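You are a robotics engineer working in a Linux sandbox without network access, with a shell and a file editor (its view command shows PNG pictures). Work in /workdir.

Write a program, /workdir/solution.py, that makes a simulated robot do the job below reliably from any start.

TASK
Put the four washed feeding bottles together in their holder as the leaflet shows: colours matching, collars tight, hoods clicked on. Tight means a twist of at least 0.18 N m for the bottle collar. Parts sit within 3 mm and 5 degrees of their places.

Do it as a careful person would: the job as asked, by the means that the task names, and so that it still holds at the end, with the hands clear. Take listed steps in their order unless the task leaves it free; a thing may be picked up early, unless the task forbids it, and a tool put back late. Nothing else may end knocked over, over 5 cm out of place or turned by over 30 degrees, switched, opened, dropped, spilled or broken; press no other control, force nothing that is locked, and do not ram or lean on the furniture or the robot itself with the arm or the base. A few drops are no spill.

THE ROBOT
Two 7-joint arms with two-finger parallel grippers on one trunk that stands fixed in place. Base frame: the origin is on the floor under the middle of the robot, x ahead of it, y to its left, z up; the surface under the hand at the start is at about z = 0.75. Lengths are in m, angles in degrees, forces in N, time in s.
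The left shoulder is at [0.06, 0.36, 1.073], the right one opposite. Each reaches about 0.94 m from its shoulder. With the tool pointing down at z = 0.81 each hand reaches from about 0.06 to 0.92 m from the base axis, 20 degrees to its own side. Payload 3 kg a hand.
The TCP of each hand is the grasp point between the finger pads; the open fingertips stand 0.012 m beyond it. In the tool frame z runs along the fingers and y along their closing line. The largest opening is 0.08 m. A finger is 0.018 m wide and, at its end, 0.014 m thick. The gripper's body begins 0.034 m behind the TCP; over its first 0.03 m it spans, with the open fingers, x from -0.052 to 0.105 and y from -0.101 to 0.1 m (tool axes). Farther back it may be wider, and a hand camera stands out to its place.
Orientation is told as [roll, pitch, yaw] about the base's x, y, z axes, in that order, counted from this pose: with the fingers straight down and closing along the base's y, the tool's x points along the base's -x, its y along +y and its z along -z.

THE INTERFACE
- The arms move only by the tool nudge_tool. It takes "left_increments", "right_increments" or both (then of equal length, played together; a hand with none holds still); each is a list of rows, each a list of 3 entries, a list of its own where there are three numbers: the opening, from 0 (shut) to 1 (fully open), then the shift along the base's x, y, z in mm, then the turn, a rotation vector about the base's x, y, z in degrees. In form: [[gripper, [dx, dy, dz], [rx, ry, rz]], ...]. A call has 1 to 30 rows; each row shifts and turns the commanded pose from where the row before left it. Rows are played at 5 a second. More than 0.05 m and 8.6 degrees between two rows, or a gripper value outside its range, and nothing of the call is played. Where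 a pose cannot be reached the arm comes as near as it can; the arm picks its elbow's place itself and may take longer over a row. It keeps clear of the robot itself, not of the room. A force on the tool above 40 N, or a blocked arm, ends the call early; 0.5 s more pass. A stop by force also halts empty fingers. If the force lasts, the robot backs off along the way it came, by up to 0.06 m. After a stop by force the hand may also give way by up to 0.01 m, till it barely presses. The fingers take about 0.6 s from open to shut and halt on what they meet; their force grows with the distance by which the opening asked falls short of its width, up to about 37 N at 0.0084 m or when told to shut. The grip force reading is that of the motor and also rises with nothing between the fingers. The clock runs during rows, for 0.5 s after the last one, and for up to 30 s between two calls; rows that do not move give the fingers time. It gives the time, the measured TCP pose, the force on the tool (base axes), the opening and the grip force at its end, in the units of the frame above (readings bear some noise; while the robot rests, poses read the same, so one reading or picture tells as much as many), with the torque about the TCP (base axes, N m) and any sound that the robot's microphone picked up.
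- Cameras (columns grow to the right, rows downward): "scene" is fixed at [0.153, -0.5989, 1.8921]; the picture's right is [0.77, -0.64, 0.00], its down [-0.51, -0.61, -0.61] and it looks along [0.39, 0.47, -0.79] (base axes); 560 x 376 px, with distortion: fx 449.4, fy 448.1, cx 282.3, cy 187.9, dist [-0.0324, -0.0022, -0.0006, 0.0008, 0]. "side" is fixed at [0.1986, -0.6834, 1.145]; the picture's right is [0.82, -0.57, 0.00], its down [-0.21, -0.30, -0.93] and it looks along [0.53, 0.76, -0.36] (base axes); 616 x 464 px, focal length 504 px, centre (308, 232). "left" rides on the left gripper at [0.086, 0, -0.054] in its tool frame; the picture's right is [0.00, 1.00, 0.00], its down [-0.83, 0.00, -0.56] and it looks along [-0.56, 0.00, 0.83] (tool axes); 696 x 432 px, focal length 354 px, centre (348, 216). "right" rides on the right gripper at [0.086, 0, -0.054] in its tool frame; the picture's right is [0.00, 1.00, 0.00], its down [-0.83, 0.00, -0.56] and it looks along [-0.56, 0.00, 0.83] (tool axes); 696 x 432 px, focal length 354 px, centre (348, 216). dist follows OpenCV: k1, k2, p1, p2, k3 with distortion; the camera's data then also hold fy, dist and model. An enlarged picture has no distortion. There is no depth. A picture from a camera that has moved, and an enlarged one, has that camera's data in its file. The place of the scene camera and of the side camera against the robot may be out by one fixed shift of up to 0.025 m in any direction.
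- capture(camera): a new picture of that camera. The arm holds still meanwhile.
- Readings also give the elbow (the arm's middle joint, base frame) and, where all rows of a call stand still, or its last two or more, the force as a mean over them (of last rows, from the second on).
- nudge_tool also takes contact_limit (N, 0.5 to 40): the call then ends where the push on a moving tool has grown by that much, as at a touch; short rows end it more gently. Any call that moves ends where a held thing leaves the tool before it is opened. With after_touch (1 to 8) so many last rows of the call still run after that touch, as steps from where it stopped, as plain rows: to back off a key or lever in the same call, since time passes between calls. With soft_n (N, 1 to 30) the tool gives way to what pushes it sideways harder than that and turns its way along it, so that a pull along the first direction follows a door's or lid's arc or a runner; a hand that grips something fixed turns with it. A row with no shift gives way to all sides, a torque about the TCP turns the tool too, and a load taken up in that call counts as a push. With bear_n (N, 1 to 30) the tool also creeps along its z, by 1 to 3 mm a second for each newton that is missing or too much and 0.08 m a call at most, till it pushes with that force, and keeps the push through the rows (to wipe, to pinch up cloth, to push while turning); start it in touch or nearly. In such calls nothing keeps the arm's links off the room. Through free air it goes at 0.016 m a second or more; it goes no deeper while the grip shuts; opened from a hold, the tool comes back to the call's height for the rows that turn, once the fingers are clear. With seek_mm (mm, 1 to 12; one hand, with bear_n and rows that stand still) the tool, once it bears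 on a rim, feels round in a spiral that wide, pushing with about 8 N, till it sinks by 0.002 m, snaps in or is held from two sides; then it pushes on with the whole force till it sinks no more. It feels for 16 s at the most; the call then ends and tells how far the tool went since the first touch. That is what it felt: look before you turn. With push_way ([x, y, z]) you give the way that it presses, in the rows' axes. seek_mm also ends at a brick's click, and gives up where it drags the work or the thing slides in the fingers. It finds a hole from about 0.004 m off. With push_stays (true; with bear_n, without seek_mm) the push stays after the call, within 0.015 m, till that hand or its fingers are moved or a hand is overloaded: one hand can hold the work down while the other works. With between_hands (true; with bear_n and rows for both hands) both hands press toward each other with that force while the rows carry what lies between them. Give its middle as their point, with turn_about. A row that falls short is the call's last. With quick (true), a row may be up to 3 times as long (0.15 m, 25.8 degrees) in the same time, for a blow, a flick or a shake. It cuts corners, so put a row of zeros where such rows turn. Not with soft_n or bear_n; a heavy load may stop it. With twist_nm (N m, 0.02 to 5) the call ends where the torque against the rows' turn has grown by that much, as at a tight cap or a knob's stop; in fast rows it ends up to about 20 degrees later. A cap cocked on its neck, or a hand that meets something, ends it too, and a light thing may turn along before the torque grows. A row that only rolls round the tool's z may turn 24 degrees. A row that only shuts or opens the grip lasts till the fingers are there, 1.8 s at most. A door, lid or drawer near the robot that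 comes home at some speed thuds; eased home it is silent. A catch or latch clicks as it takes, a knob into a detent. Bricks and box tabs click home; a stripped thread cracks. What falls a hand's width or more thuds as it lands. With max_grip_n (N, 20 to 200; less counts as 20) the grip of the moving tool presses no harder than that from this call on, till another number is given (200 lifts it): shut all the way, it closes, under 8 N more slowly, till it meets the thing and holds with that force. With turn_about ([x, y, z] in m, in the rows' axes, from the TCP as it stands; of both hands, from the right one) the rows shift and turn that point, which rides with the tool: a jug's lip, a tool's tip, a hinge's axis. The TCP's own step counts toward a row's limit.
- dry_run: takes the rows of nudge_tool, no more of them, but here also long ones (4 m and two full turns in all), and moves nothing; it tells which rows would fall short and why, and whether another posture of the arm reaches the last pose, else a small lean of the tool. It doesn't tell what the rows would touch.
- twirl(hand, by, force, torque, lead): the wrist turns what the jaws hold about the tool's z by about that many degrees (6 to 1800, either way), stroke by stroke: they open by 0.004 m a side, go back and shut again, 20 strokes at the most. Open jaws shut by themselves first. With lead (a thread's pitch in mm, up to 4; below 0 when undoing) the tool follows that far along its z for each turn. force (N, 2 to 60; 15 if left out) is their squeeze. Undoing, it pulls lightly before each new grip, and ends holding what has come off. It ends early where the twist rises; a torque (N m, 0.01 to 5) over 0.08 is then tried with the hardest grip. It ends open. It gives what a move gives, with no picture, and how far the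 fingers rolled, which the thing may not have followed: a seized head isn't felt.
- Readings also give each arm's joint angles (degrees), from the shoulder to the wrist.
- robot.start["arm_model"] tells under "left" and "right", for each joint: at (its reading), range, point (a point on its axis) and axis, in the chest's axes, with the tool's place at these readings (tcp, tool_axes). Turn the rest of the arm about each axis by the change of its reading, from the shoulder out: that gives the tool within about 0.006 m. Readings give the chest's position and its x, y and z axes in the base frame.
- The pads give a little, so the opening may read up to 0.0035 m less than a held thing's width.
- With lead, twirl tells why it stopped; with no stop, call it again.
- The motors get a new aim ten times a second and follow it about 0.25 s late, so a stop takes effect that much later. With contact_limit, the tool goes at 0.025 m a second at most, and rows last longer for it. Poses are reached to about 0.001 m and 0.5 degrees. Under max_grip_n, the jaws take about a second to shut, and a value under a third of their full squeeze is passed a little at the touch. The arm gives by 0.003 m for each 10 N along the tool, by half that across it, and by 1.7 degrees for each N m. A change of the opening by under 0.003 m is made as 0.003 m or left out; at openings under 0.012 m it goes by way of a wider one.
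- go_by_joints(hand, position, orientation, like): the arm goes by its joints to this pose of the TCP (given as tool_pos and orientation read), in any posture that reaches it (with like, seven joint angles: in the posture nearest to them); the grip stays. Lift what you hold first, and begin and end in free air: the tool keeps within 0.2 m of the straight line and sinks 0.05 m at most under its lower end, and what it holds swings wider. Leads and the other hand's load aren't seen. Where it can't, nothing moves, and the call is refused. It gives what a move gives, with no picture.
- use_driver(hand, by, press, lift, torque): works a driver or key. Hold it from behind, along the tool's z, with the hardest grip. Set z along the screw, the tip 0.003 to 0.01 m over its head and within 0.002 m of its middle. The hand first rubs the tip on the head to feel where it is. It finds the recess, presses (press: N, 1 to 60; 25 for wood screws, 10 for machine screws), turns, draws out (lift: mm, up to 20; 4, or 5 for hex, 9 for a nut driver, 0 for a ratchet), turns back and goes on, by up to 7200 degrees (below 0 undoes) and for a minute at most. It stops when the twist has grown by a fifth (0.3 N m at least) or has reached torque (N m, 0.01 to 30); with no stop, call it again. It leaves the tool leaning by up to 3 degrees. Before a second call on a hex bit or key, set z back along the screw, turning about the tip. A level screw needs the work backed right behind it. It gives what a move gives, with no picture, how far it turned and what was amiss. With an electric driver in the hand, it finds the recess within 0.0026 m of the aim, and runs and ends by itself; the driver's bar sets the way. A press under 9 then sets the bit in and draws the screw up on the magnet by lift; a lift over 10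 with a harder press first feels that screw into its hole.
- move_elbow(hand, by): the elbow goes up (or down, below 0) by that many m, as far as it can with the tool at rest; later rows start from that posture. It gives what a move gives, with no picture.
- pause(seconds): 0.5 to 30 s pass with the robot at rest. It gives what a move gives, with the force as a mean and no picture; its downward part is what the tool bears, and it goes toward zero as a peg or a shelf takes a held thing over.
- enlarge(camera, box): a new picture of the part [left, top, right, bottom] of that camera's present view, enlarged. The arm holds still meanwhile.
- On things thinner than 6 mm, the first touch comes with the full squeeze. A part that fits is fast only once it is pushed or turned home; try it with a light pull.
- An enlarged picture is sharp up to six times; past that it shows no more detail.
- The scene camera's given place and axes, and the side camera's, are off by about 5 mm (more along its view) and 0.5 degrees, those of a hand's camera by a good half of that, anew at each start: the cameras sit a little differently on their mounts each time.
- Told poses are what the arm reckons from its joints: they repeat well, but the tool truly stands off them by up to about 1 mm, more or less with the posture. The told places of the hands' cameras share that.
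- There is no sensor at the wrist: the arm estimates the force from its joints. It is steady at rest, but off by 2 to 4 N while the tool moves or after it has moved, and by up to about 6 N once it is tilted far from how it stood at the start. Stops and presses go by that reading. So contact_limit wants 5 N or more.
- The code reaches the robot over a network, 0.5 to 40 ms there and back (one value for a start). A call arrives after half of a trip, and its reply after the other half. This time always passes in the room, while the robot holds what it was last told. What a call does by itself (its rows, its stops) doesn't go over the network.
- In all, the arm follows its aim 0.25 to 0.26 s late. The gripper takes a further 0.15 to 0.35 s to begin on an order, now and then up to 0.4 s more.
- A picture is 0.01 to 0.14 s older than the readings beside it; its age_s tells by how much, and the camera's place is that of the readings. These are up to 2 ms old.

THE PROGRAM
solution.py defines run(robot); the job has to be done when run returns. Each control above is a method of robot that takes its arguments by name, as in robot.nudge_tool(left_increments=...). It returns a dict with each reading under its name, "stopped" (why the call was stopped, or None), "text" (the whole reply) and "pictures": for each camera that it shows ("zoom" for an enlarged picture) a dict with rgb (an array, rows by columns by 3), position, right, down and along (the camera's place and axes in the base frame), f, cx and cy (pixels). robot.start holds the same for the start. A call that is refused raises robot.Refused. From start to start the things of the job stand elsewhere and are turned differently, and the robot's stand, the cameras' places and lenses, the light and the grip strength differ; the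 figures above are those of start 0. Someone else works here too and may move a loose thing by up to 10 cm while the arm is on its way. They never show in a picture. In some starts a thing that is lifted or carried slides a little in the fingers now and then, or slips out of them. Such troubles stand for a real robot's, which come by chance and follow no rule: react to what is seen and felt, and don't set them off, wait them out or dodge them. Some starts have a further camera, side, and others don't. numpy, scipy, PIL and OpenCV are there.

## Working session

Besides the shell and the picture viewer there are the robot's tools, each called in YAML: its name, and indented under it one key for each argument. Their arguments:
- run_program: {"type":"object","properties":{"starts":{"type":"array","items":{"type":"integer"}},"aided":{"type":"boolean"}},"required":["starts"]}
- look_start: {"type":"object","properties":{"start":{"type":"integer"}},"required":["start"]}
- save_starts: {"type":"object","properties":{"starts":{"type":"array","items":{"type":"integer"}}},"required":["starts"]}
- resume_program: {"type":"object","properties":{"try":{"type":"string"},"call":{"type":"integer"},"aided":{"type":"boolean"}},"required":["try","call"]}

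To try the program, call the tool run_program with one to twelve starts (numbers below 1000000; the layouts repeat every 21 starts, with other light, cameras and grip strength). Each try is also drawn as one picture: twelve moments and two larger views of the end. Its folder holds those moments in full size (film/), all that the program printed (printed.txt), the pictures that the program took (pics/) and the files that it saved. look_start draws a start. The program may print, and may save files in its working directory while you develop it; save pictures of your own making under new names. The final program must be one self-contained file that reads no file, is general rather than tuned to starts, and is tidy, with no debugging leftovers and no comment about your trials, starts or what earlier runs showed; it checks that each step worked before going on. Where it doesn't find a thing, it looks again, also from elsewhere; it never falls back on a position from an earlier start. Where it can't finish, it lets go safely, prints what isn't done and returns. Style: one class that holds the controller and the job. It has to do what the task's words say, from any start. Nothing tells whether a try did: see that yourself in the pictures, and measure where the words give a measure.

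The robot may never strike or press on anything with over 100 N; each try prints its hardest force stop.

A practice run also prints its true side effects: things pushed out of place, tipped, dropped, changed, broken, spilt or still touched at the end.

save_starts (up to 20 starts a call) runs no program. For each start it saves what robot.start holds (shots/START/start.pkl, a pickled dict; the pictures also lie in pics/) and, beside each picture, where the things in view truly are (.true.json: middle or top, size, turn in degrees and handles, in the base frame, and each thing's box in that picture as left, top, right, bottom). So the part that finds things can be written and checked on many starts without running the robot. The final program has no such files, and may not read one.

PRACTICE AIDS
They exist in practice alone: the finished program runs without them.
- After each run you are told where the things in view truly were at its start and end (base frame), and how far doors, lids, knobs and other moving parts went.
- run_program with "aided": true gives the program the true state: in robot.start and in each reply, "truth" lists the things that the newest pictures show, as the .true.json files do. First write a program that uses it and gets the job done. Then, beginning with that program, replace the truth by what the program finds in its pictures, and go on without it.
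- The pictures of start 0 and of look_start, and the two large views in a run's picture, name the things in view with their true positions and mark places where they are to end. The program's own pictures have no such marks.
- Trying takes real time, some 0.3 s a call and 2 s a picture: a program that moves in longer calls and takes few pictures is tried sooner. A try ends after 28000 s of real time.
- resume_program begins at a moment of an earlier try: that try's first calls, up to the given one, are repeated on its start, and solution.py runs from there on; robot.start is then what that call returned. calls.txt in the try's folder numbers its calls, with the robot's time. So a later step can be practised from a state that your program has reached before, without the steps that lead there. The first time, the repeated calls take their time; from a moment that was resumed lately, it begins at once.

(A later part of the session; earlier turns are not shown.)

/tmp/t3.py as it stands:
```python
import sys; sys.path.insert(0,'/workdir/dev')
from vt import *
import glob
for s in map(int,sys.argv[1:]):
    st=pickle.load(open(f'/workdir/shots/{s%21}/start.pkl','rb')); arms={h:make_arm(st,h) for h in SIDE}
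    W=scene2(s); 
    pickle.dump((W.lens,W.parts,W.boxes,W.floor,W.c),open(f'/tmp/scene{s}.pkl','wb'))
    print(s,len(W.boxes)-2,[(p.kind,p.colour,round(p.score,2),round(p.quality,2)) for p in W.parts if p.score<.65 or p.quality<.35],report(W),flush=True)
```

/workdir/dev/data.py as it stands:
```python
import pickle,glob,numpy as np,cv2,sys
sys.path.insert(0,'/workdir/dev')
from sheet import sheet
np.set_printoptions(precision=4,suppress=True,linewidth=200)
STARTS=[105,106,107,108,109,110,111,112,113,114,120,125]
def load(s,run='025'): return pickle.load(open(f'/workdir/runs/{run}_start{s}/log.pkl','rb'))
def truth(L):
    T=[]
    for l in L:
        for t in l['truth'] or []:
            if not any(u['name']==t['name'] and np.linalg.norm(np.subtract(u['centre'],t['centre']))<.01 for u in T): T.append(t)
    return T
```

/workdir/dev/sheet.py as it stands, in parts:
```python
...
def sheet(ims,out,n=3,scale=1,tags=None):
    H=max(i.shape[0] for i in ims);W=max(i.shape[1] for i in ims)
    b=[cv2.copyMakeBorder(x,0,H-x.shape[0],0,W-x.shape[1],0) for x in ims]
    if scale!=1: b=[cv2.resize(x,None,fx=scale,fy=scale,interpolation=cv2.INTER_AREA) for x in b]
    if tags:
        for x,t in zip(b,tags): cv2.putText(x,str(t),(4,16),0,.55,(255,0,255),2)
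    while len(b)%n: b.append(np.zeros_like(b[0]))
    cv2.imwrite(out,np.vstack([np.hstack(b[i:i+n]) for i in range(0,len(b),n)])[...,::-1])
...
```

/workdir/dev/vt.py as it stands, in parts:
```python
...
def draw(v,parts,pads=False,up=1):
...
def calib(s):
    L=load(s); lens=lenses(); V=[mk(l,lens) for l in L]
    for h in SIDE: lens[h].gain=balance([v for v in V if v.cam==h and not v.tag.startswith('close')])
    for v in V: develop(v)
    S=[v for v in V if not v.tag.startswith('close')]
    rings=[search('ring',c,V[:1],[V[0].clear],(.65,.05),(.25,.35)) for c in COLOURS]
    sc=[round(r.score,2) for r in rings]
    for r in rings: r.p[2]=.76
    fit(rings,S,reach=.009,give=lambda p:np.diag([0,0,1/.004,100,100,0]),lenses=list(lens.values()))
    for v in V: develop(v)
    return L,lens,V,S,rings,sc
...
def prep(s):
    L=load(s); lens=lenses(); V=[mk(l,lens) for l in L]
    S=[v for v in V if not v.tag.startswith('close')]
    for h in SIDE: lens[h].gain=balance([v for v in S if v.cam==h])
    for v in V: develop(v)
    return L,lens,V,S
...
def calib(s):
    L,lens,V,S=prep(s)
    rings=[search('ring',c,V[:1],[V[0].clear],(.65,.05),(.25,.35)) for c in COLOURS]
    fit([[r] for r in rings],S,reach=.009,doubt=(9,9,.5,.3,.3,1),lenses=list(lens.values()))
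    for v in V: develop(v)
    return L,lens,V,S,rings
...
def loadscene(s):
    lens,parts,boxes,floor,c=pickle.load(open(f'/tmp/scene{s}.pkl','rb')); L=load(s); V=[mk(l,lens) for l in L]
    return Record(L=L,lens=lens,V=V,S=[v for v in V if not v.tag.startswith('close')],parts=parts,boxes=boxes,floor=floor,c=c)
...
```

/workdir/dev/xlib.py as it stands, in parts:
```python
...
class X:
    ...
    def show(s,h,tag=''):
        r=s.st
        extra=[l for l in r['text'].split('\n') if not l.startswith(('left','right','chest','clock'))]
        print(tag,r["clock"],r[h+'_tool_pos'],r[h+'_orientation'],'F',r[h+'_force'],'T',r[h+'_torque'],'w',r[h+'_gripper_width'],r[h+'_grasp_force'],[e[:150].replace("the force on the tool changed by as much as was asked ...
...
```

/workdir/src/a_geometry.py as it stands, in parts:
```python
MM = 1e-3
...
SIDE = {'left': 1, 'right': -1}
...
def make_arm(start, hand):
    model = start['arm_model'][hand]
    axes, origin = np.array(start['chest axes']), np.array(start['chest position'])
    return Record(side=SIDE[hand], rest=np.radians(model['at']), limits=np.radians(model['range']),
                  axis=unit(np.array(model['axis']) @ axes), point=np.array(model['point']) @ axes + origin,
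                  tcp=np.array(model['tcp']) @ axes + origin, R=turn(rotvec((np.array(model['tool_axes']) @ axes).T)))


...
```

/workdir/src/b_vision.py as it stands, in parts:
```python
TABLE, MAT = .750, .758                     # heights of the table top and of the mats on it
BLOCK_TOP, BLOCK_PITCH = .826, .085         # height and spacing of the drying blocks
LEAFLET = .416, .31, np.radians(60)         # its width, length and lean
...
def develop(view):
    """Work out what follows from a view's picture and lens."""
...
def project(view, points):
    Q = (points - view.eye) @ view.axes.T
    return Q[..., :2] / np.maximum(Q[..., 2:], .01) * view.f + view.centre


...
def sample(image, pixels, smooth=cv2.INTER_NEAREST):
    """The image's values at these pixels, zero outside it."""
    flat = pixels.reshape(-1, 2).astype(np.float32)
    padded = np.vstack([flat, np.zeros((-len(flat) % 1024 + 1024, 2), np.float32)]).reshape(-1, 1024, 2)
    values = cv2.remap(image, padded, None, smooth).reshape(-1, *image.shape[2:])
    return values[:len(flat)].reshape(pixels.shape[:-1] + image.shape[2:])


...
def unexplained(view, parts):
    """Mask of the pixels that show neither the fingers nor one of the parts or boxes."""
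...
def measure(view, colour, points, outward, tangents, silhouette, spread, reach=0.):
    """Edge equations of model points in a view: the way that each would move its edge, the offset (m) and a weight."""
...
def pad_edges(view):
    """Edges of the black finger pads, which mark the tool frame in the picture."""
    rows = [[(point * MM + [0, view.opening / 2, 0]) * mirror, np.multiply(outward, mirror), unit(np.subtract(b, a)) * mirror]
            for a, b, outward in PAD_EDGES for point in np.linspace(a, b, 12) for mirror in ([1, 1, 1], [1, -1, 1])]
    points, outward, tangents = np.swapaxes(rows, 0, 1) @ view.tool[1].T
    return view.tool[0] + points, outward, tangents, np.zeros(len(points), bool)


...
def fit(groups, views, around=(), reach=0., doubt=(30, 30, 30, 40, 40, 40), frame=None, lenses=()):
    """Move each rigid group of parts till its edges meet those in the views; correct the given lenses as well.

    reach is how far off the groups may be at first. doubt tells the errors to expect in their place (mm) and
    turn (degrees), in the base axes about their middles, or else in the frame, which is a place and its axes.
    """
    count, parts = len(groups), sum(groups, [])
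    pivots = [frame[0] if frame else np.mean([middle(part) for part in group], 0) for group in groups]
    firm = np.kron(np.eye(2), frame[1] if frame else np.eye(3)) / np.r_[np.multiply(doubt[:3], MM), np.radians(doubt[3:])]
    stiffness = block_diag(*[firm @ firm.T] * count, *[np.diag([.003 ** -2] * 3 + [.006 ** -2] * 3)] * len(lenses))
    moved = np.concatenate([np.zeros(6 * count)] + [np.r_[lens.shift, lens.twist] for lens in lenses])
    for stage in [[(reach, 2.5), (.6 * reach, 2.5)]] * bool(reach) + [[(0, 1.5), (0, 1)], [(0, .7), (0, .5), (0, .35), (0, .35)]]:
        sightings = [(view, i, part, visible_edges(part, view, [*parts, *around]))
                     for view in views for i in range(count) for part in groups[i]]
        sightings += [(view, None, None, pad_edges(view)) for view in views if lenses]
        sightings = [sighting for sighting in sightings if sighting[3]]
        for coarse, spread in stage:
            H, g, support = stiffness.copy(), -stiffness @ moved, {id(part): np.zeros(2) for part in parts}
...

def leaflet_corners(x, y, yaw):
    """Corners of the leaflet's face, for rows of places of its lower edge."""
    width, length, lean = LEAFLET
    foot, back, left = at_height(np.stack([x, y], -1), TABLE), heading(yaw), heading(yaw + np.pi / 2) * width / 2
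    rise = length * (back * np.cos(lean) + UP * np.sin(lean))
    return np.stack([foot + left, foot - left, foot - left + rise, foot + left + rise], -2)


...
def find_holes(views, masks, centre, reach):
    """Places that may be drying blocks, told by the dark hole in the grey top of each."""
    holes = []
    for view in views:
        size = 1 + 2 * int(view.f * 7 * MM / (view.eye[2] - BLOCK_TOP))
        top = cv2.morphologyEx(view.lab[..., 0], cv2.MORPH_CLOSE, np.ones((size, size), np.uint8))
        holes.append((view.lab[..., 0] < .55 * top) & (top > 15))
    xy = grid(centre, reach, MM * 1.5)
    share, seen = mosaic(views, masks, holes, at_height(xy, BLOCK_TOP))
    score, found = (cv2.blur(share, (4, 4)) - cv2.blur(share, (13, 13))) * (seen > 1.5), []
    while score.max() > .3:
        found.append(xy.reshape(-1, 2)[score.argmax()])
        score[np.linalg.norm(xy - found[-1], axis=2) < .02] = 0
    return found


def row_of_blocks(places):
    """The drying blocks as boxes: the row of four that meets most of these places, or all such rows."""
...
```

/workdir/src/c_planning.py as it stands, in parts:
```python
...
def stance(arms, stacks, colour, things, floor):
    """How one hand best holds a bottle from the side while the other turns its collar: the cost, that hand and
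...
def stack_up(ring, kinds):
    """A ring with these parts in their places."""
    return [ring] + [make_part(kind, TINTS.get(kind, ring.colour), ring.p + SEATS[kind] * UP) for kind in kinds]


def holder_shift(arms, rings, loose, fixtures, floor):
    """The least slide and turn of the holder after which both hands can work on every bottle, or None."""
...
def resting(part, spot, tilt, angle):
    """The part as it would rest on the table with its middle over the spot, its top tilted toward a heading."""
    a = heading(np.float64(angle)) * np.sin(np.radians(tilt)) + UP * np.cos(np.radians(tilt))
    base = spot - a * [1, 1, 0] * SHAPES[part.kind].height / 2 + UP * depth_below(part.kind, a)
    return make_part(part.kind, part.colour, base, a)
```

View /tmp/m105.png

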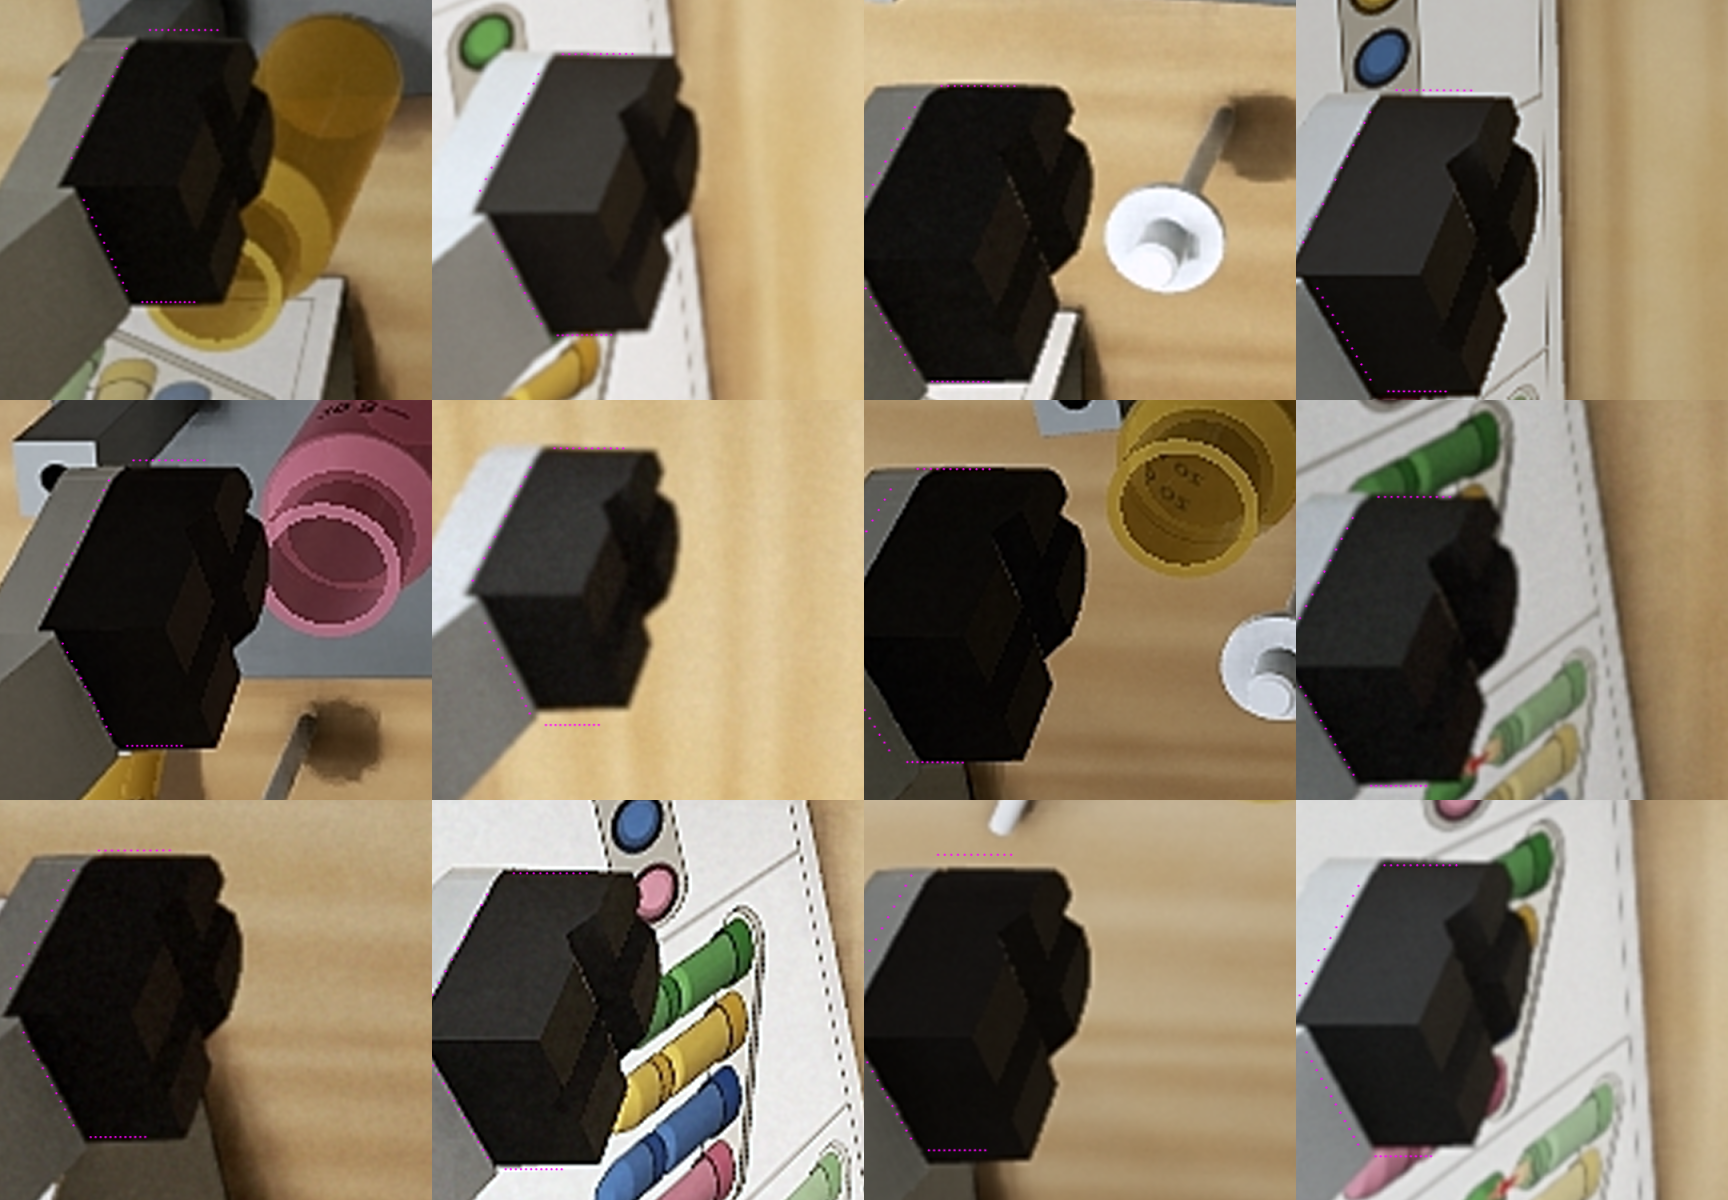

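```bash
cd /workdir; python3 - <<'E'
s=open('src/b_vision.py').read()
s=s.replace('''def leaflet_corners(''','''def pad_shift(views):
    """Roughly how far the camera of these views sits from its told place, by where the black pads show."""
    view, light = views[0], np.log(np.mean([view.lab[..., 0] for view in views], 0) + 5)
    (points, outward, _, _), best = pad_edges(view), np.zeros(3)
    for step in (1.2 * MM, .3 * MM):
        shifts = best + step * np.stack(np.meshgrid(*map(np.arange, (-7, -7, -11), (8, 8, 12))), -1).reshape(-1, 1, 3)
        inner, outer = (sample(light, project(view, points + k * (step + .3 * MM) * outward - shifts @ view.axes))
                        for k in (-1, 1))
        best = shifts[np.mean(np.clip(outer - inner, 0, .8) - .1 * inner, 1).argmax(), 0]
    return view.lens.shift + best


def leaflet_corners(''')
open('src/b_vision.py','w').write(s)
v=open('dev/vt.py').read()
v=v.replace('''    for v in V: develop(v)
    return L,lens,V,S
''','''    for h in SIDE: lens[h].shift=pad_shift([v for v in S if v.cam==h])
    for v in V: develop(v)
    return L,lens,V,S
''')
open('dev/vt.py','w').write(v)
E
cat > /tmp/t5.py <<'E'
import sys; sys.path.insert(0,'/workdir/dev')
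from vt import *
for s in map(int,sys.argv[1:]):
    L,lens,V,S=prep(s); s0={h:lens[h].shift.copy() for h in SIDE}
    L,lens,V,S,rings=calib(s)
    for h in SIDE:
        v=[v for v in S if v.cam==h][2]; E=pad_edges(v); w,o,wt=measure(v,None,*E,1*MM)
        o=(o/MM).reshape(4,12,2); wt=wt.reshape(4,12,2)
        print(s,h[0],(s0[h]/MM).round(1),(lens[h].shift/MM).round(1),np.degrees(lens[h].twist).round(2),'pads',np.median(o,1).round(1).ravel(),wt.mean((1,2)).round(1),[round(float(r.quality),2) for r in rings],flush=True)
    W=loadscene(s); known=[p for p in W.parts if p.kind!='tube']+W.boxes[:2]
    H=np.array(find_holes(S,[unexplained(v,known) for v in S],W.c,(.3,.5))); print('   ',len(H),((H[:6]-W.c[:2])/MM).round().astype(int).tolist(),len(row_of_blocks(H)))
E
export OMP_NUM_THREADS=1 OPENBLAS_NUM_THREADS=1; time (python3 /tmp/t5.py 105 106 107 108 109 110 > /tmp/o1 2>&1 & python3 /tmp/t5.py 111 112 113 114 120 125 > /tmp/o2 2>&1; wait); cat /tmp/o1 /tmp/o2 | sed 's/np.float64//g' | cut -c1-300
```

```text
105 l [-0.9 -0.9 -8.1] [-0.5 -0.7 -7.8] [-0.06 -0.11  0.1 ] pads [-0.3 -0.3 -0.3 -0.   0.   0.1 -0.1  0.1] [0.8 0.9 1.  1. ] [0.55, 0.58, 0.62, 0.64]
105 r [-2.1  0.9 -2.1] [-1.9  0.6 -2. ] [-0.07 -0.1   0.35] pads [ 0.1  0.1  0.5 -0.3 -0.3 -0.2  0.3 -0.5] [1.  0.7 0.9 0.7] [0.55, 0.58, 0.62, 0.64]
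    14 [[69, 231], [-90, 222], [-171, 217], [-10, 225], [-6, 246], [-48, 421]] 5
106 l [0.  0.3 1.5] [-0.3  0.6  2.1] [ 0.04  0.06 -0.48] pads [-0.2 -0.5  0.2 -0.5  0.2  0.5  0.6  0.1] [0.8 0.8 0.8 0.7] [0.57, 0.65, 0.71, 0.78]
106 r [-2.7 -0.9  3.9] [-2.4 -1.3  3.9] [-0.04  0.18 -0.03] pads [-0.1 -0.2 -0.2 -0.   0.3  0.1  0.1  0.2] [1.  0.9 0.9 0.9] [0.57, 0.65, 0.71, 0.78]
    18 [[66, 213], [-13, 217], [-93, 222], [17, -110], [18, -173], [-19, -113]] 35
107 l [-2.1 -1.2 -3. ] [-1.6 -1.4 -2.5] [-0.17 -0.15  0.34] pads [-0.2 -0.  -0.3  0.   0.2  0.1 -0.   0. ] [0.9 0.9 0.9 1. ] [0.65, 0.71, 0.63, 0.6]
107 r [  2.4  -0.9 -13.2] [  1.7  -0.7 -12.2] [0.12 0.08 0.13] pads [ 0.   0.   0.2 -0.1 -0.2 -0.4  0.  -0.3] [1.  1.  0.8 0.9] [0.65, 0.71, 0.63, 0.6]
    14 [[102, 225], [23, 225], [-58, 225], [-138, 225], [-63, -258], [239, 211]] 6
108 l [0.3 0.9 0.9] [0.2 1.7 0.5] [ 0.43 -0.17 -0.33] pads [ 0.2  0.2  0.3 -0.  -0.1  0.   0.3 -0.1] [0.9 0.9 1.  0.9] [0.6, 0.64, 0.67, 0.67]
108 r [ 0.9 -2.7 -0.6] [ 1.1 -2.6  0.1] [-0.25 -0.   -0.1 ] pads [ 0.2  0.2 -0.3  0.3 -0.1 -0.2 -0.3  0.3] [0.9 0.8 0.9 0.8] [0.6, 0.64, 0.67, 0.67]
    18 [[-117, 255], [-196, 244], [44, 273], [-37, 264], [38, 292], [-16, -176]] 6
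109 l [-1.2  0.3 -2.4] [-1.7  1.  -1.8] [0.27 0.31 0.23] pads [-0.4 -0.   0.1 -0.3  0.3 -0.   0.5 -0.4] [0.9 0.9 0.9 0.7] [0.67, 0.75, 0.74, 0.73]
109 r [-0.3  0.3  1.8] [0.2 0.3 2.2] [-0.05 -0.25  0.1 ] pads [ 0.4  0.3 -0.   0.2 -0.3 -0.4 -0.3  0. ] [0.8 1.  0.8 0.9] [0.67, 0.75, 0.74, 0.73]
    9 [[-33, 228], [47, 228], [128, 228], [162, 370], [104, 208], [-69, 252]] 5
110 l [-0.6 -0.3  0.3] [-0.5 -0.5  0.8] [-0.12  0.28 -0.03] pads [-0.  -0.  -0.2  0.   0.   0.1 -0.   0.1] [1. 1. 1. 1.] [0.65, 0.68, 0.73, 0.71]
110 r [ 0.3  0.6 -0.6] [-0.7  0.6 -0.5] [ 0.09  0.19 -0.12] pads [ 0.6  0.4  0.2  0.3 -0.7 -0.6 -0.3 -0.1] [0.7 0.9 0.5 0.9] [0.65, 0.68, 0.73, 0.71]
    10 [[-117, 220], [42, 220], [-37, 220], [11, -119], [-153, 339], [-19, 244]] 9
111 l [0.9 3.  0.3] [1.2 2.6 0.7] [-0.22 -0.3   0.  ] pads [ 0.   0.1  0.   0.  -0.2 -0.3 -0.  -0.1] [1.  1.  0.9 1. ] [0.49, 0.6, 0.68, 0.7]
111 r [-2.4  0.3  2.7] [-2.2  0.3  2.8] [ 0.11 -0.12  0.19] pads [ 0.1 -0.1 -0.  -0.2 -0.2 -0.1 -0.  -0. ] [1.  1.  0.9 1. ] [0.49, 0.6, 0.68, 0.7]
    12 [[-4, 225], [-85, 225], [75, 225], [24, -131], [53, -420], [38, -176]] 5
112 l [-1.2  0.  -3.9] [-1.8 -0.8 -3.5] [-0.31  0.34  0.15] pads [-0.2 -0.3  0.   0.1  0.   0.1  0.3  0.2] [0.9 1.  1.  0.9] [0.44, 0.49, 0.55, 0.55]
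112 r [ 2.4 -0.6 -8.4] [ 2.2 -0.7 -7.8] [-0.28 -0.01  0.51] pads [ 0.3  0.3  0.   0.2 -0.5 -0.6 -0.3 -0.1] [0.9 0.9 0.6 0.9] [0.44, 0.49, 0.55, 0.55]
    20 [[-31, 231], [-111, 231], [129, 232], [48, 232], [0, -110], [27, -110]] 5
113 l [-1.2  2.4 -1.8] [-0.4  2.  -1.7] [-0.04 -0.3   0.24] pads [-0.   0.2 -0.1  0.1 -0.1 -0.2 -0.  -0.1] [1.  1.  0.9 1. ] [0.61, 0.68, 0.72, 0.7]
113 r [ 1.2  0.  -3.9] [ 1.3 -0.1 -2.9] [-0.04  0.09  0.21] pads [-0.1 -0.  -0.1 -0.1  0.  -0.1  0.  -0.1] [1. 1. 1. 1.] [0.61, 0.68, 0.72, 0.7]
    17 [[-150, 219], [-69, 219], [92, 220], [11, 220], [-33, 115], [17, -110]] 6
114 l [ 4.2  0.6 -7.8] [ 3.7  0.6 -7.4] [-0.02  0.2  -0.31] pads [-0.1 -0.2 -0.2  0.1 -0.   0.1 -0.2  0.1] [0.9 1.  1.  0.9] [0.55, 0.61, 0.62, 0.62]
114 r [-1.2  1.8 -3.6] [ 0.1  1.7 -2.7] [-0.13 -0.48 -0.05] pads [-0.  -0.1 -0.2  0.1 -0.2 -0.1 -0.3  0.2] [1.  0.9 1.  0.9] [0.55, 0.61, 0.62, 0.62]
    14 [[84, 226], [5, 222], [-156, 214], [-142, 330], [6, 118], [251, 274]] 36
120 l [-0.3  2.7  3.3] [-0.6  3.1  3. ] [ 0.23  0.17 -0.09] pads [-0.  -0.1 -0.  -0.3 -0.  -0.1  0.1 -0.2] [0.9 0.9 1.  0.9] [0.54, 0.64, 0.71, 0.66]
120 r [-1.2  0.9 -0.6] [-0.8  1.3  0.3] [ 0.03 -0.13 -0.09] pads [ 0.2 -0.  -0.3  0.1 -0.1 -0.  -0.4  0.1] [1.  0.9 1.  0.8] [0.54, 0.64, 0.71, 0.66]
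    16 [[87, 240], [8, 235], [-73, 229], [-153, 223], [-60, 427], [72, 259]] 6
125 l [-2.1 -1.5 -3.9] [-2.2 -0.9 -4.1] [ 0.47  0.14 -0.34] pads [-0.1 -0.3 -0.1  0.1  0.1  0.2  0.1  0.3] [0.9 1.  1.  0.9] [0.62, 0.61, 0.67, 0.71]
125 r [ 3.6  0.6 -5.4] [ 3.2  0.7 -4.8] [ 0.06  0.19 -0.11] pads [ 0.1 -0.  -0.   0.1  0.   0.  -0.1  0.2] [0.9 1.  0.9 1. ] [0.62, 0.61, 0.67, 0.71]
    13 [[-78, 235], [-157, 231], [81, 241], [2, 238], [23, 432], [-13, -110]] 18
real	0m19.395s
user	0m36.060s
sys	0m0.985s
```

```bash
cd /workdir; sed -i 's/BLOCK_TOP, BLOCK_PITCH = .826, .085 /BLOCK_TOP, BLOCK_PITCH = .826, .08  /; s/(-7, -7, -11), (8, 8, 12)/(-7, -7, -14), (8, 8, 15)/; s/while score.max() > .3:/while score.max() > .4:/; s/np.diag(\[.003 \*\* -2\] \* 3 + \[.006 \*\* -2\] \* 3)/np.diag([.005 ** -2] * 3 + [.005 ** -2] * 3)/' src/b_vision.py; grep -n "005 \*\* -2\|BLOCK_PITCH =" src/b_vision.py
export OMP_NUM_THREADS=1 OPENBLAS_NUM_THREADS=1; time (python3 /tmp/t3.py 105 106 107 108 109 110 > /tmp/o1 2>&1 & python3 /tmp/t3.py 111 112 113 114 120 125 > /tmp/o2 2>&1; wait); cat /tmp/o1 /tmp/o2 | sed 's/np.float64//g' | cut -c1-600
```

```text
2:BLOCK_TOP, BLOCK_PITCH = .826, .08          # height and spacing of the drying blocks
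412:    stiffness = block_diag(*[firm @ firm.T] * count, *[np.diag([.005 ** -2] * 3 + [.005 ** -2] * 3)] * len(lenses))
105 4 [] ['collar [0.943, -0.267, 0.76] e[ 0.  -1.8 -0.1] tilt 28/0 q0.51']
106 5 [('bottle', 'blue', (0.55), (0.49)), ('hood', 'green', (0.54), (0.58))] ['tube [0.527, 0.425, 0.77] e[-2.2  1.2  0.8] tilt 79/78 q0.69', 'bottle [0.415, 0.285, 0.814] e[-4.1  0.  -1.2] tilt 171/0 q0.49', 'bottle [0.447, 0.438, 0.814] e[-2.   1.6  1.2] tilt 1/0 q0.76']
107 4 [('collar', 'yellow', (0.85), (0.29)), ('tube', 'white', (0.61), (0.63))] ['teat [0.514, -0.123, 0.774] e[ 4.9 -1.   3.8] tilt 2/21 q0.35']
108 4 [('tube', 'white', (0.64), (0.2))] ['tube [0.399, 0.464, 0.765] e[141.4  -6.4   6.2] tilt 78/69 q0.86', 'bottle [0.436, 0.324, 0.814] e[2.  1.5 0.1] tilt 3/0 q0.45', 'tube [0.792, 0.355, 0.791] e[-0.8  2.3  1. ] tilt 0/0 q0.68']
109 5 [('bottle', 'pink', (0.57), (0.24)), ('bottle', 'blue', (0.63), (0.47)), ('hood', 'pink', (0.56), (0.69)), ('teat', 'amber', (0.54), (0.13))] ['bottle [0.4, 0.441, 0.814] e[  -9.7 -142.7  -27.7] tilt 53/0 q0.47', 'bottle [0.386, 0.297, 0.814] e[  4.3   1.3 -27.7] tilt 53/0 q0.47', 'teat [0.384, -0.424, 0.769] e[200.8   6.7  -0.5] tilt 1/0 q0.67', 'hood [0.655, -0.348, 0.781] e[ 19.3 -74.5  -7.6] tilt 0/0 q0.72']
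110 5 [('bottle', 'blue', (0.64), (0.62)), ('hood', 'green', (0.25), (0.11))] ['tube [0.405, 0.437, 0.77] e[ 0.5 -1.2  2.2] tilt 69/78 q0.65', 'bottle [0.401, 0.362, 0.814] e[  2.9   0.2 -10.2] tilt 39/0 q0.62', 'collar [0.495, -0.215, 0.768] e[-1.6 -0.3  1. ] tilt 26/0 q0.52']
111 5 [('bottle', 'blue', (0.49), (0.23)), ('collar', 'yellow', (0.82), (0.23)), ('hood', 'blue', (0.62), (0.59))] ['bottle [0.421, 0.321, 0.814] e[ 73.5 -28.7   0.8] tilt 0/0 q0.58']
112 4 [('hood', 'blue', (0.62), (0.26))] []
113 4 [('hood', 'green', (0.27), (0.16))] []
114 4 [('tube', 'white', (0.34), (0.07))] ['tube [0.654, 0.197, 0.807] e[ 93.3  23.  -36.2] tilt 78/0 q0.65', 'collar [0.645, -0.315, 0.768] e[-0.1  0.   0.8] tilt 7/0 q0.58']
120 4 [] ['bottle [0.869, 0.54, 0.775] e[-2.1  1.5  1. ] tilt 90/90 q0.70']
125 4 [] []
real	4m37.012s
user	7m45.873s
sys	0m2.178s
```

```bash
cd /workdir; cat > /tmp/t1.py <<'E'
import sys; sys.path.insert(0,'/workdir/dev')
from vt import *
ims=[]
for s in [109,110,113,106]:
    W=loadscene(s)
    for i in (7,8,9):
        v=W.S[i]; ims.append(draw(v,[p for p in W.parts if p.kind=='hood' and p.colour in('green','pink')]))
sheet(ims,'/tmp/m.png',3,.85)
E
OMP_NUM_THREADS=1 python3 /tmp/t1.py
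```

```text
(no output)
```

View /tmp/m.png

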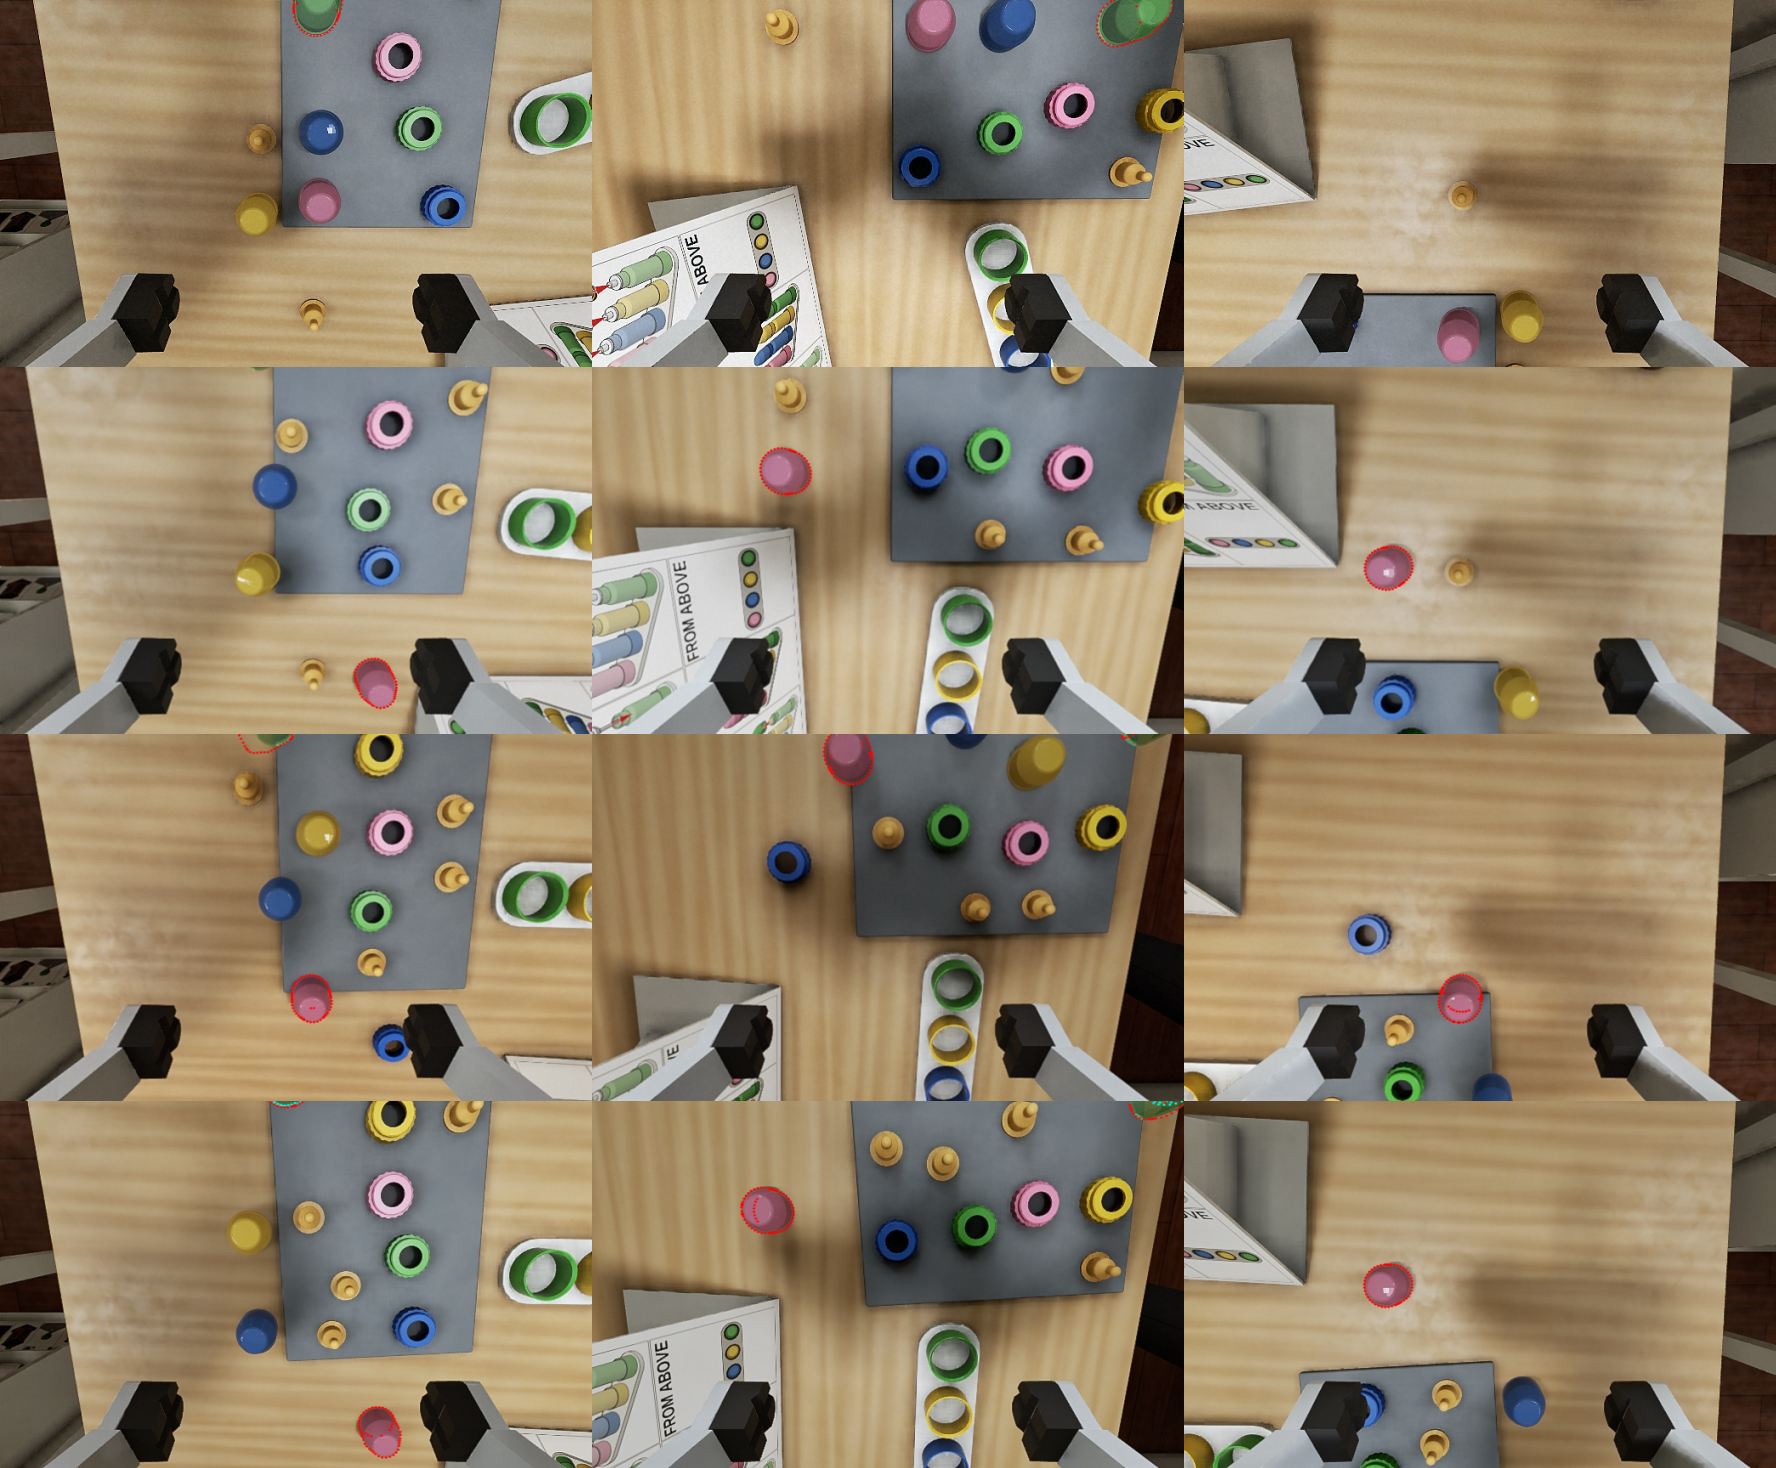

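```bash
cd /workdir; cat > /tmp/t6.py <<'E'
import sys; sys.path.insert(0,'/workdir/dev')
from vt import *
for s in map(int,sys.argv[1:]):
    st=pickle.load(open(f'/workdir/shots/{s%21}/start.pkl','rb')); arms={h:make_arm(st,h) for h in SIDE}
    lens,parts,boxes,floor,c=pickle.load(open(f'/tmp/scene{s}.pkl','rb'))
    rings=parts[:4]; loose=[p for p in parts[4:] if p.score>.6]; fixtures=[boxes[0]]+boxes[2:]
    stacks={r.colour:stack_up(r,('bottle','teat')) for r in rings}; t0=time.time()
    R=[stance(arms,stacks,col,fixtures,floor) for col in COLOURS]; t1=time.time()
    m=holder_shift(arms,rings,loose,fixtures,floor)
    print(s,s%21,c[:2],[(round(float(r[0]),1),r[1] and r[1][0],r[2] and round(r[2])) for r in R],f'{t1-t0:.1f}s',m and (m[0][:2],np.degrees(m[1][2]).round()),f'{time.time()-t1:.1f}s',flush=True)
E
export OMP_NUM_THREADS=1 OPENBLAS_NUM_THREADS=1; time (python3 /tmp/t6.py 105 106 107 108 109 110 > /tmp/o1 2>&1 & python3 /tmp/t6.py 111 112 113 114 120 125 > /tmp/o2 2>&1; wait); cat /tmp/o1 /tmp/o2 | sed 's/np.float64//g' | cut -c1-600
```

```text
Traceback (most recent call last):
  File "/tmp/t6.py", line 8, in <module>
    R=[stance(arms,stacks,col,fixtures,floor) for col in COLOURS]; t1=time.time()
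       ~~~~~~^^^^^^^^^^^^^^^^^^^^^^^^^^^^^^^^
  File "/workdir/src/c_planning.py", line 144, in stance
    cost += rate(arms[hand], *side_poses(stacks[colour], angles), .066, things, own, floor, SIDE_POSTURE)
            ~~~~^^^^^^^^^^^^^^^^^^^^^^^^^^^^^^^^^^^^^^^^^^^^^^^^^^^^^^^^^^^^^^^^^^^^^^^^^^^^^^^^^^^^^^^^^
  File "/workdir/src/c_planning.py", line 105, in rate
    balls, cost, lifts = hand_balls(opening), np.full(len(p), np.inf), (0, .01, .022, .036, .052, .07)
                         ~~~~~~~~~~^^^^^^^^^
  File "/workdir/src/c_planning.py", line 43, in hand_balls
    balls += [(x, y, z, 8) for x in (-side, side) + (0,) * (abs(y) > 90) for z in (-58, -75, -92)]
                                                    ~~~~~^~~~~~~~~~~~~~~
TypeError: can't multiply sequence by non-int of type 'numpy.bool'
Traceback (most recent call last):
  File "/tmp/t6.py", line 8, in <module>
    R=[stance(arms,stacks,col,fixtures,floor) for col in COLOURS]; t1=time.time()
       ~~~~~~^^^^^^^^^^^^^^^^^^^^^^^^^^^^^^^^
  File "/workdir/src/c_planning.py", line 144, in stance
    cost += rate(arms[hand], *side_poses(stacks[colour], angles), .066, things, own, floor, SIDE_POSTURE)
            ~~~~^^^^^^^^^^^^^^^^^^^^^^^^^^^^^^^^^^^^^^^^^^^^^^^^^^^^^^^^^^^^^^^^^^^^^^^^^^^^^^^^^^^^^^^^^
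  File "/workdir/src/c_planning.py", line 105, in rate
    balls, cost, lifts = hand_balls(opening), np.full(len(p), np.inf), (0, .01, .022, .036, .052, .07)
                         ~~~~~~~~~~^^^^^^^^^
  File "/workdir/src/c_planning.py", line 43, in hand_balls
    balls += [(x, y, z, 8) for x in (-side, side) + (0,) * (abs(y) > 90) for z in (-58, -75, -92)]
                                                    ~~~~~^~~~~~~~~~~~~~~
TypeError: can't multiply sequence by non-int of type 'numpy.bool'
real	0m0.509s
user	0m0.675s
sys	0m0.108s
```

```bash
cd /workdir; sed -i 's/for x in (-side, side) + (0,) \* (abs(y) > 90) for z/for x in np.linspace(-side, side, 2 + (abs(y) > 90)) for z/' src/c_planning.py
export OMP_NUM_THREADS=1 OPENBLAS_NUM_THREADS=1; time (python3 /tmp/t6.py 105 106 107 108 109 110 > /tmp/o1 2>&1 & python3 /tmp/t6.py 111 112 113 114 120 125 > /tmp/o2 2>&1; wait); cat /tmp/o1 /tmp/o2 | sed 's/np.float64//g' | cut -c1-600; python3 -c "
import pickle;st=pickle.load(open('shots/0/start.pkl','rb'))
for h in('left','right'): print(st['arm_model'][h]['range'])"
```

```text
105 0 [0.67  0.134] [(inf, None, None), (1.3, 'r', -4), (1.3, 'r', -4), (1.3, 'r', -1)] 0.1s (array([ 0.  , -0.01]), (0.0)) 0.2s
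106 1 [0.6226 0.0319] [(inf, None, None), (1.2, 'r', -4), (1.2, 'r', -4), (1.2, 'l', 5)] 0.2s (array([ 0.  , -0.01]), (0.0)) 0.3s
107 2 [0.7031 0.1298] [(inf, None, None), (1.4, 'r', -4), (1.3, 'r', -4), (1.3, 'r', -7)] 0.1s (array([ 0.  , -0.01]), (4.0)) 0.4s
108 3 [0.6572 0.0324] [(1.2, 'r', -4), (1.2, 'r', -4), (1.3, 'r', -4), (1.2, 'l', 5)] 0.2s (array([0., 0.]), (0.0)) 0.2s
109 4 [0.529  0.0262] [(1.3, 'r', 14), (1.2, 'l', 14), (1.2, 'l', 14), (1.2, 'l', 14)] 0.2s (array([0., 0.]), (0.0)) 0.2s
110 5 [0.6129 0.0835] [(inf, None, None), (1.2, 'r', -2), (1.2, 'r', -8), (1.2, 'r', -8)] 0.2s (array([-0.01, -0.01]), (4.0)) 0.6s
111 6 [ 0.5811 -0.0213] [(1.2, 'l', 17), (1.3, 'l', 17), (1.3, 'l', 20), (1.5, 'l', 20)] 0.2s (array([0., 0.]), (0.0)) 0.2s
112 7 [0.6272 0.0238] [(1.3, 'r', 11), (1.2, 'l', 11), (1.2, 'l', 8), (1.2, 'l', 5)] 0.2s (array([0., 0.]), (0.0)) 0.2s
113 8 [ 0.6148 -0.0219] [(inf, None, None), (1.2, 'r', -2), (1.2, 'l', -2), (1.2, 'l', 1)] 0.1s (array([ 0.  , -0.01]), (4.0)) 0.4s
114 9 [ 0.7292 -0.0214] [(inf, None, None), (1.3, 'r', -8), (1.4, 'l', -5), (1.3, 'l', -2)] 0.2s (array([ 0.  , -0.01]), (8.0)) 1.1s
120 15 [0.6664 0.1383] [(3.0, 'r', 4), (1.3, 'r', 1), (1.3, 'r', -5), (1.3, 'r', -5)] 0.1s (array([0., 0.]), (0.0)) 0.2s
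125 20 [0.7615 0.1216] [(inf, None, None), (1.5, 'r', 0), (1.3, 'r', -3), (1.6, 'r', -6)] 0.1s (array([-0.02, -0.01]), (8.0)) 2.2s
[[-164.0, 164.0], [-99.0, 99.0], [-164.0, 164.0], [6.0, 174.0], [-164.0, 164.0], [-33.0, 179.0], [-209.0, 119.0]]
[[-164.0, 164.0], [-99.0, 99.0], [-164.0, 164.0], [6.0, 174.0], [-164.0, 164.0], [-33.0, 179.0], [-209.0, 119.0]]
real	0m5.537s
user	0m8.278s
sys	0m0.132s
```

```bash
cd /workdir; cat runs/*/printed.txt | grep -o "stopped in[^]]*" | sed 's/row [0-9]*/row N/' | cut -c1-330 | sort | uniq -c | sort -rn | head -20; grep -h -i "heard\|snap" runs/*/printed.txt | cut -c1-300 | head -5; ls runs/025_start105 runs/025_start105/pics | head -30; head -5 runs/025_start105/calls.txt
```

```text
     17 stopped in row N (right hand): the force on the tool changed by as much as was asked'
      2 stopped in row N (right hand): the force on the tool passed its limit at 40 N (the readings are from after the stop)'
      1 stopped in row N (right hand): the torque grew by the amount asked; the commanded pose is now the measured one ['stopped in row 4 (right hand): the torque grew by the amount asked; the commanded pose is now the measured one'
      1 stopped in row N (right hand): the torque grew by the amount asked; the commanded pose is now the measured one ['stopped in row 3 (right hand): the torque grew by the amount asked; the commanded pose is now the measured one'
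      1 stopped in row N (right hand): the held thing left the tool'
      1 stopped in row N (left hand): the force on the tool changed by as much as was asked; the commanded pose now lies on the row's line, as far along as the tool got ["stopped in row 13 (left hand): the force on the tool changed by as much as was asked; the commanded pose now lies on the row's line, as far along as the tool got"
      1 stopped in row N (left hand): the force on the tool changed by as much as was asked; the commanded pose now lies on the row's line, as far along as the tool got ["stopped in row 10 (left hand): the force on the tool changed by as much as was asked; the commanded pose now lies on the row's line, as far along as the tool got"
F20 476.1 [0.673, 0.0195, 0.8948] [0.1, -0.2, 0.2] F [-4.9, -0.5, 19.8] T [-0.45, 0.21, 0.1] w 0.0486 37.3 ['heard: snap']
['stopped', 'text', 'clock', 'chest position', 'chest axes', 'heard', 'truth', 'pictures']
runs/025_start105:
calls.txt
film
film.png
log.pkl
pics
printed.txt
solution.py

runs/025_start105/pics:
000_left.json
000_left.png
000_right.json
000_right.png
000_scene.json
000_scene.png
000_side.json
000_side.png
006_left.json
006_left.png
008_left.json
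008_left.png
010_left.json
010_left.png
013_left.json
013_left.png
015_left.json
015_left.png
018_left.json
018_left.png
1 1.2 s nudge_tool
2 2.3 s nudge_tool
3 4.8 s nudge_tool
4 7.0 s nudge_tool
5 7.0 s capture
```

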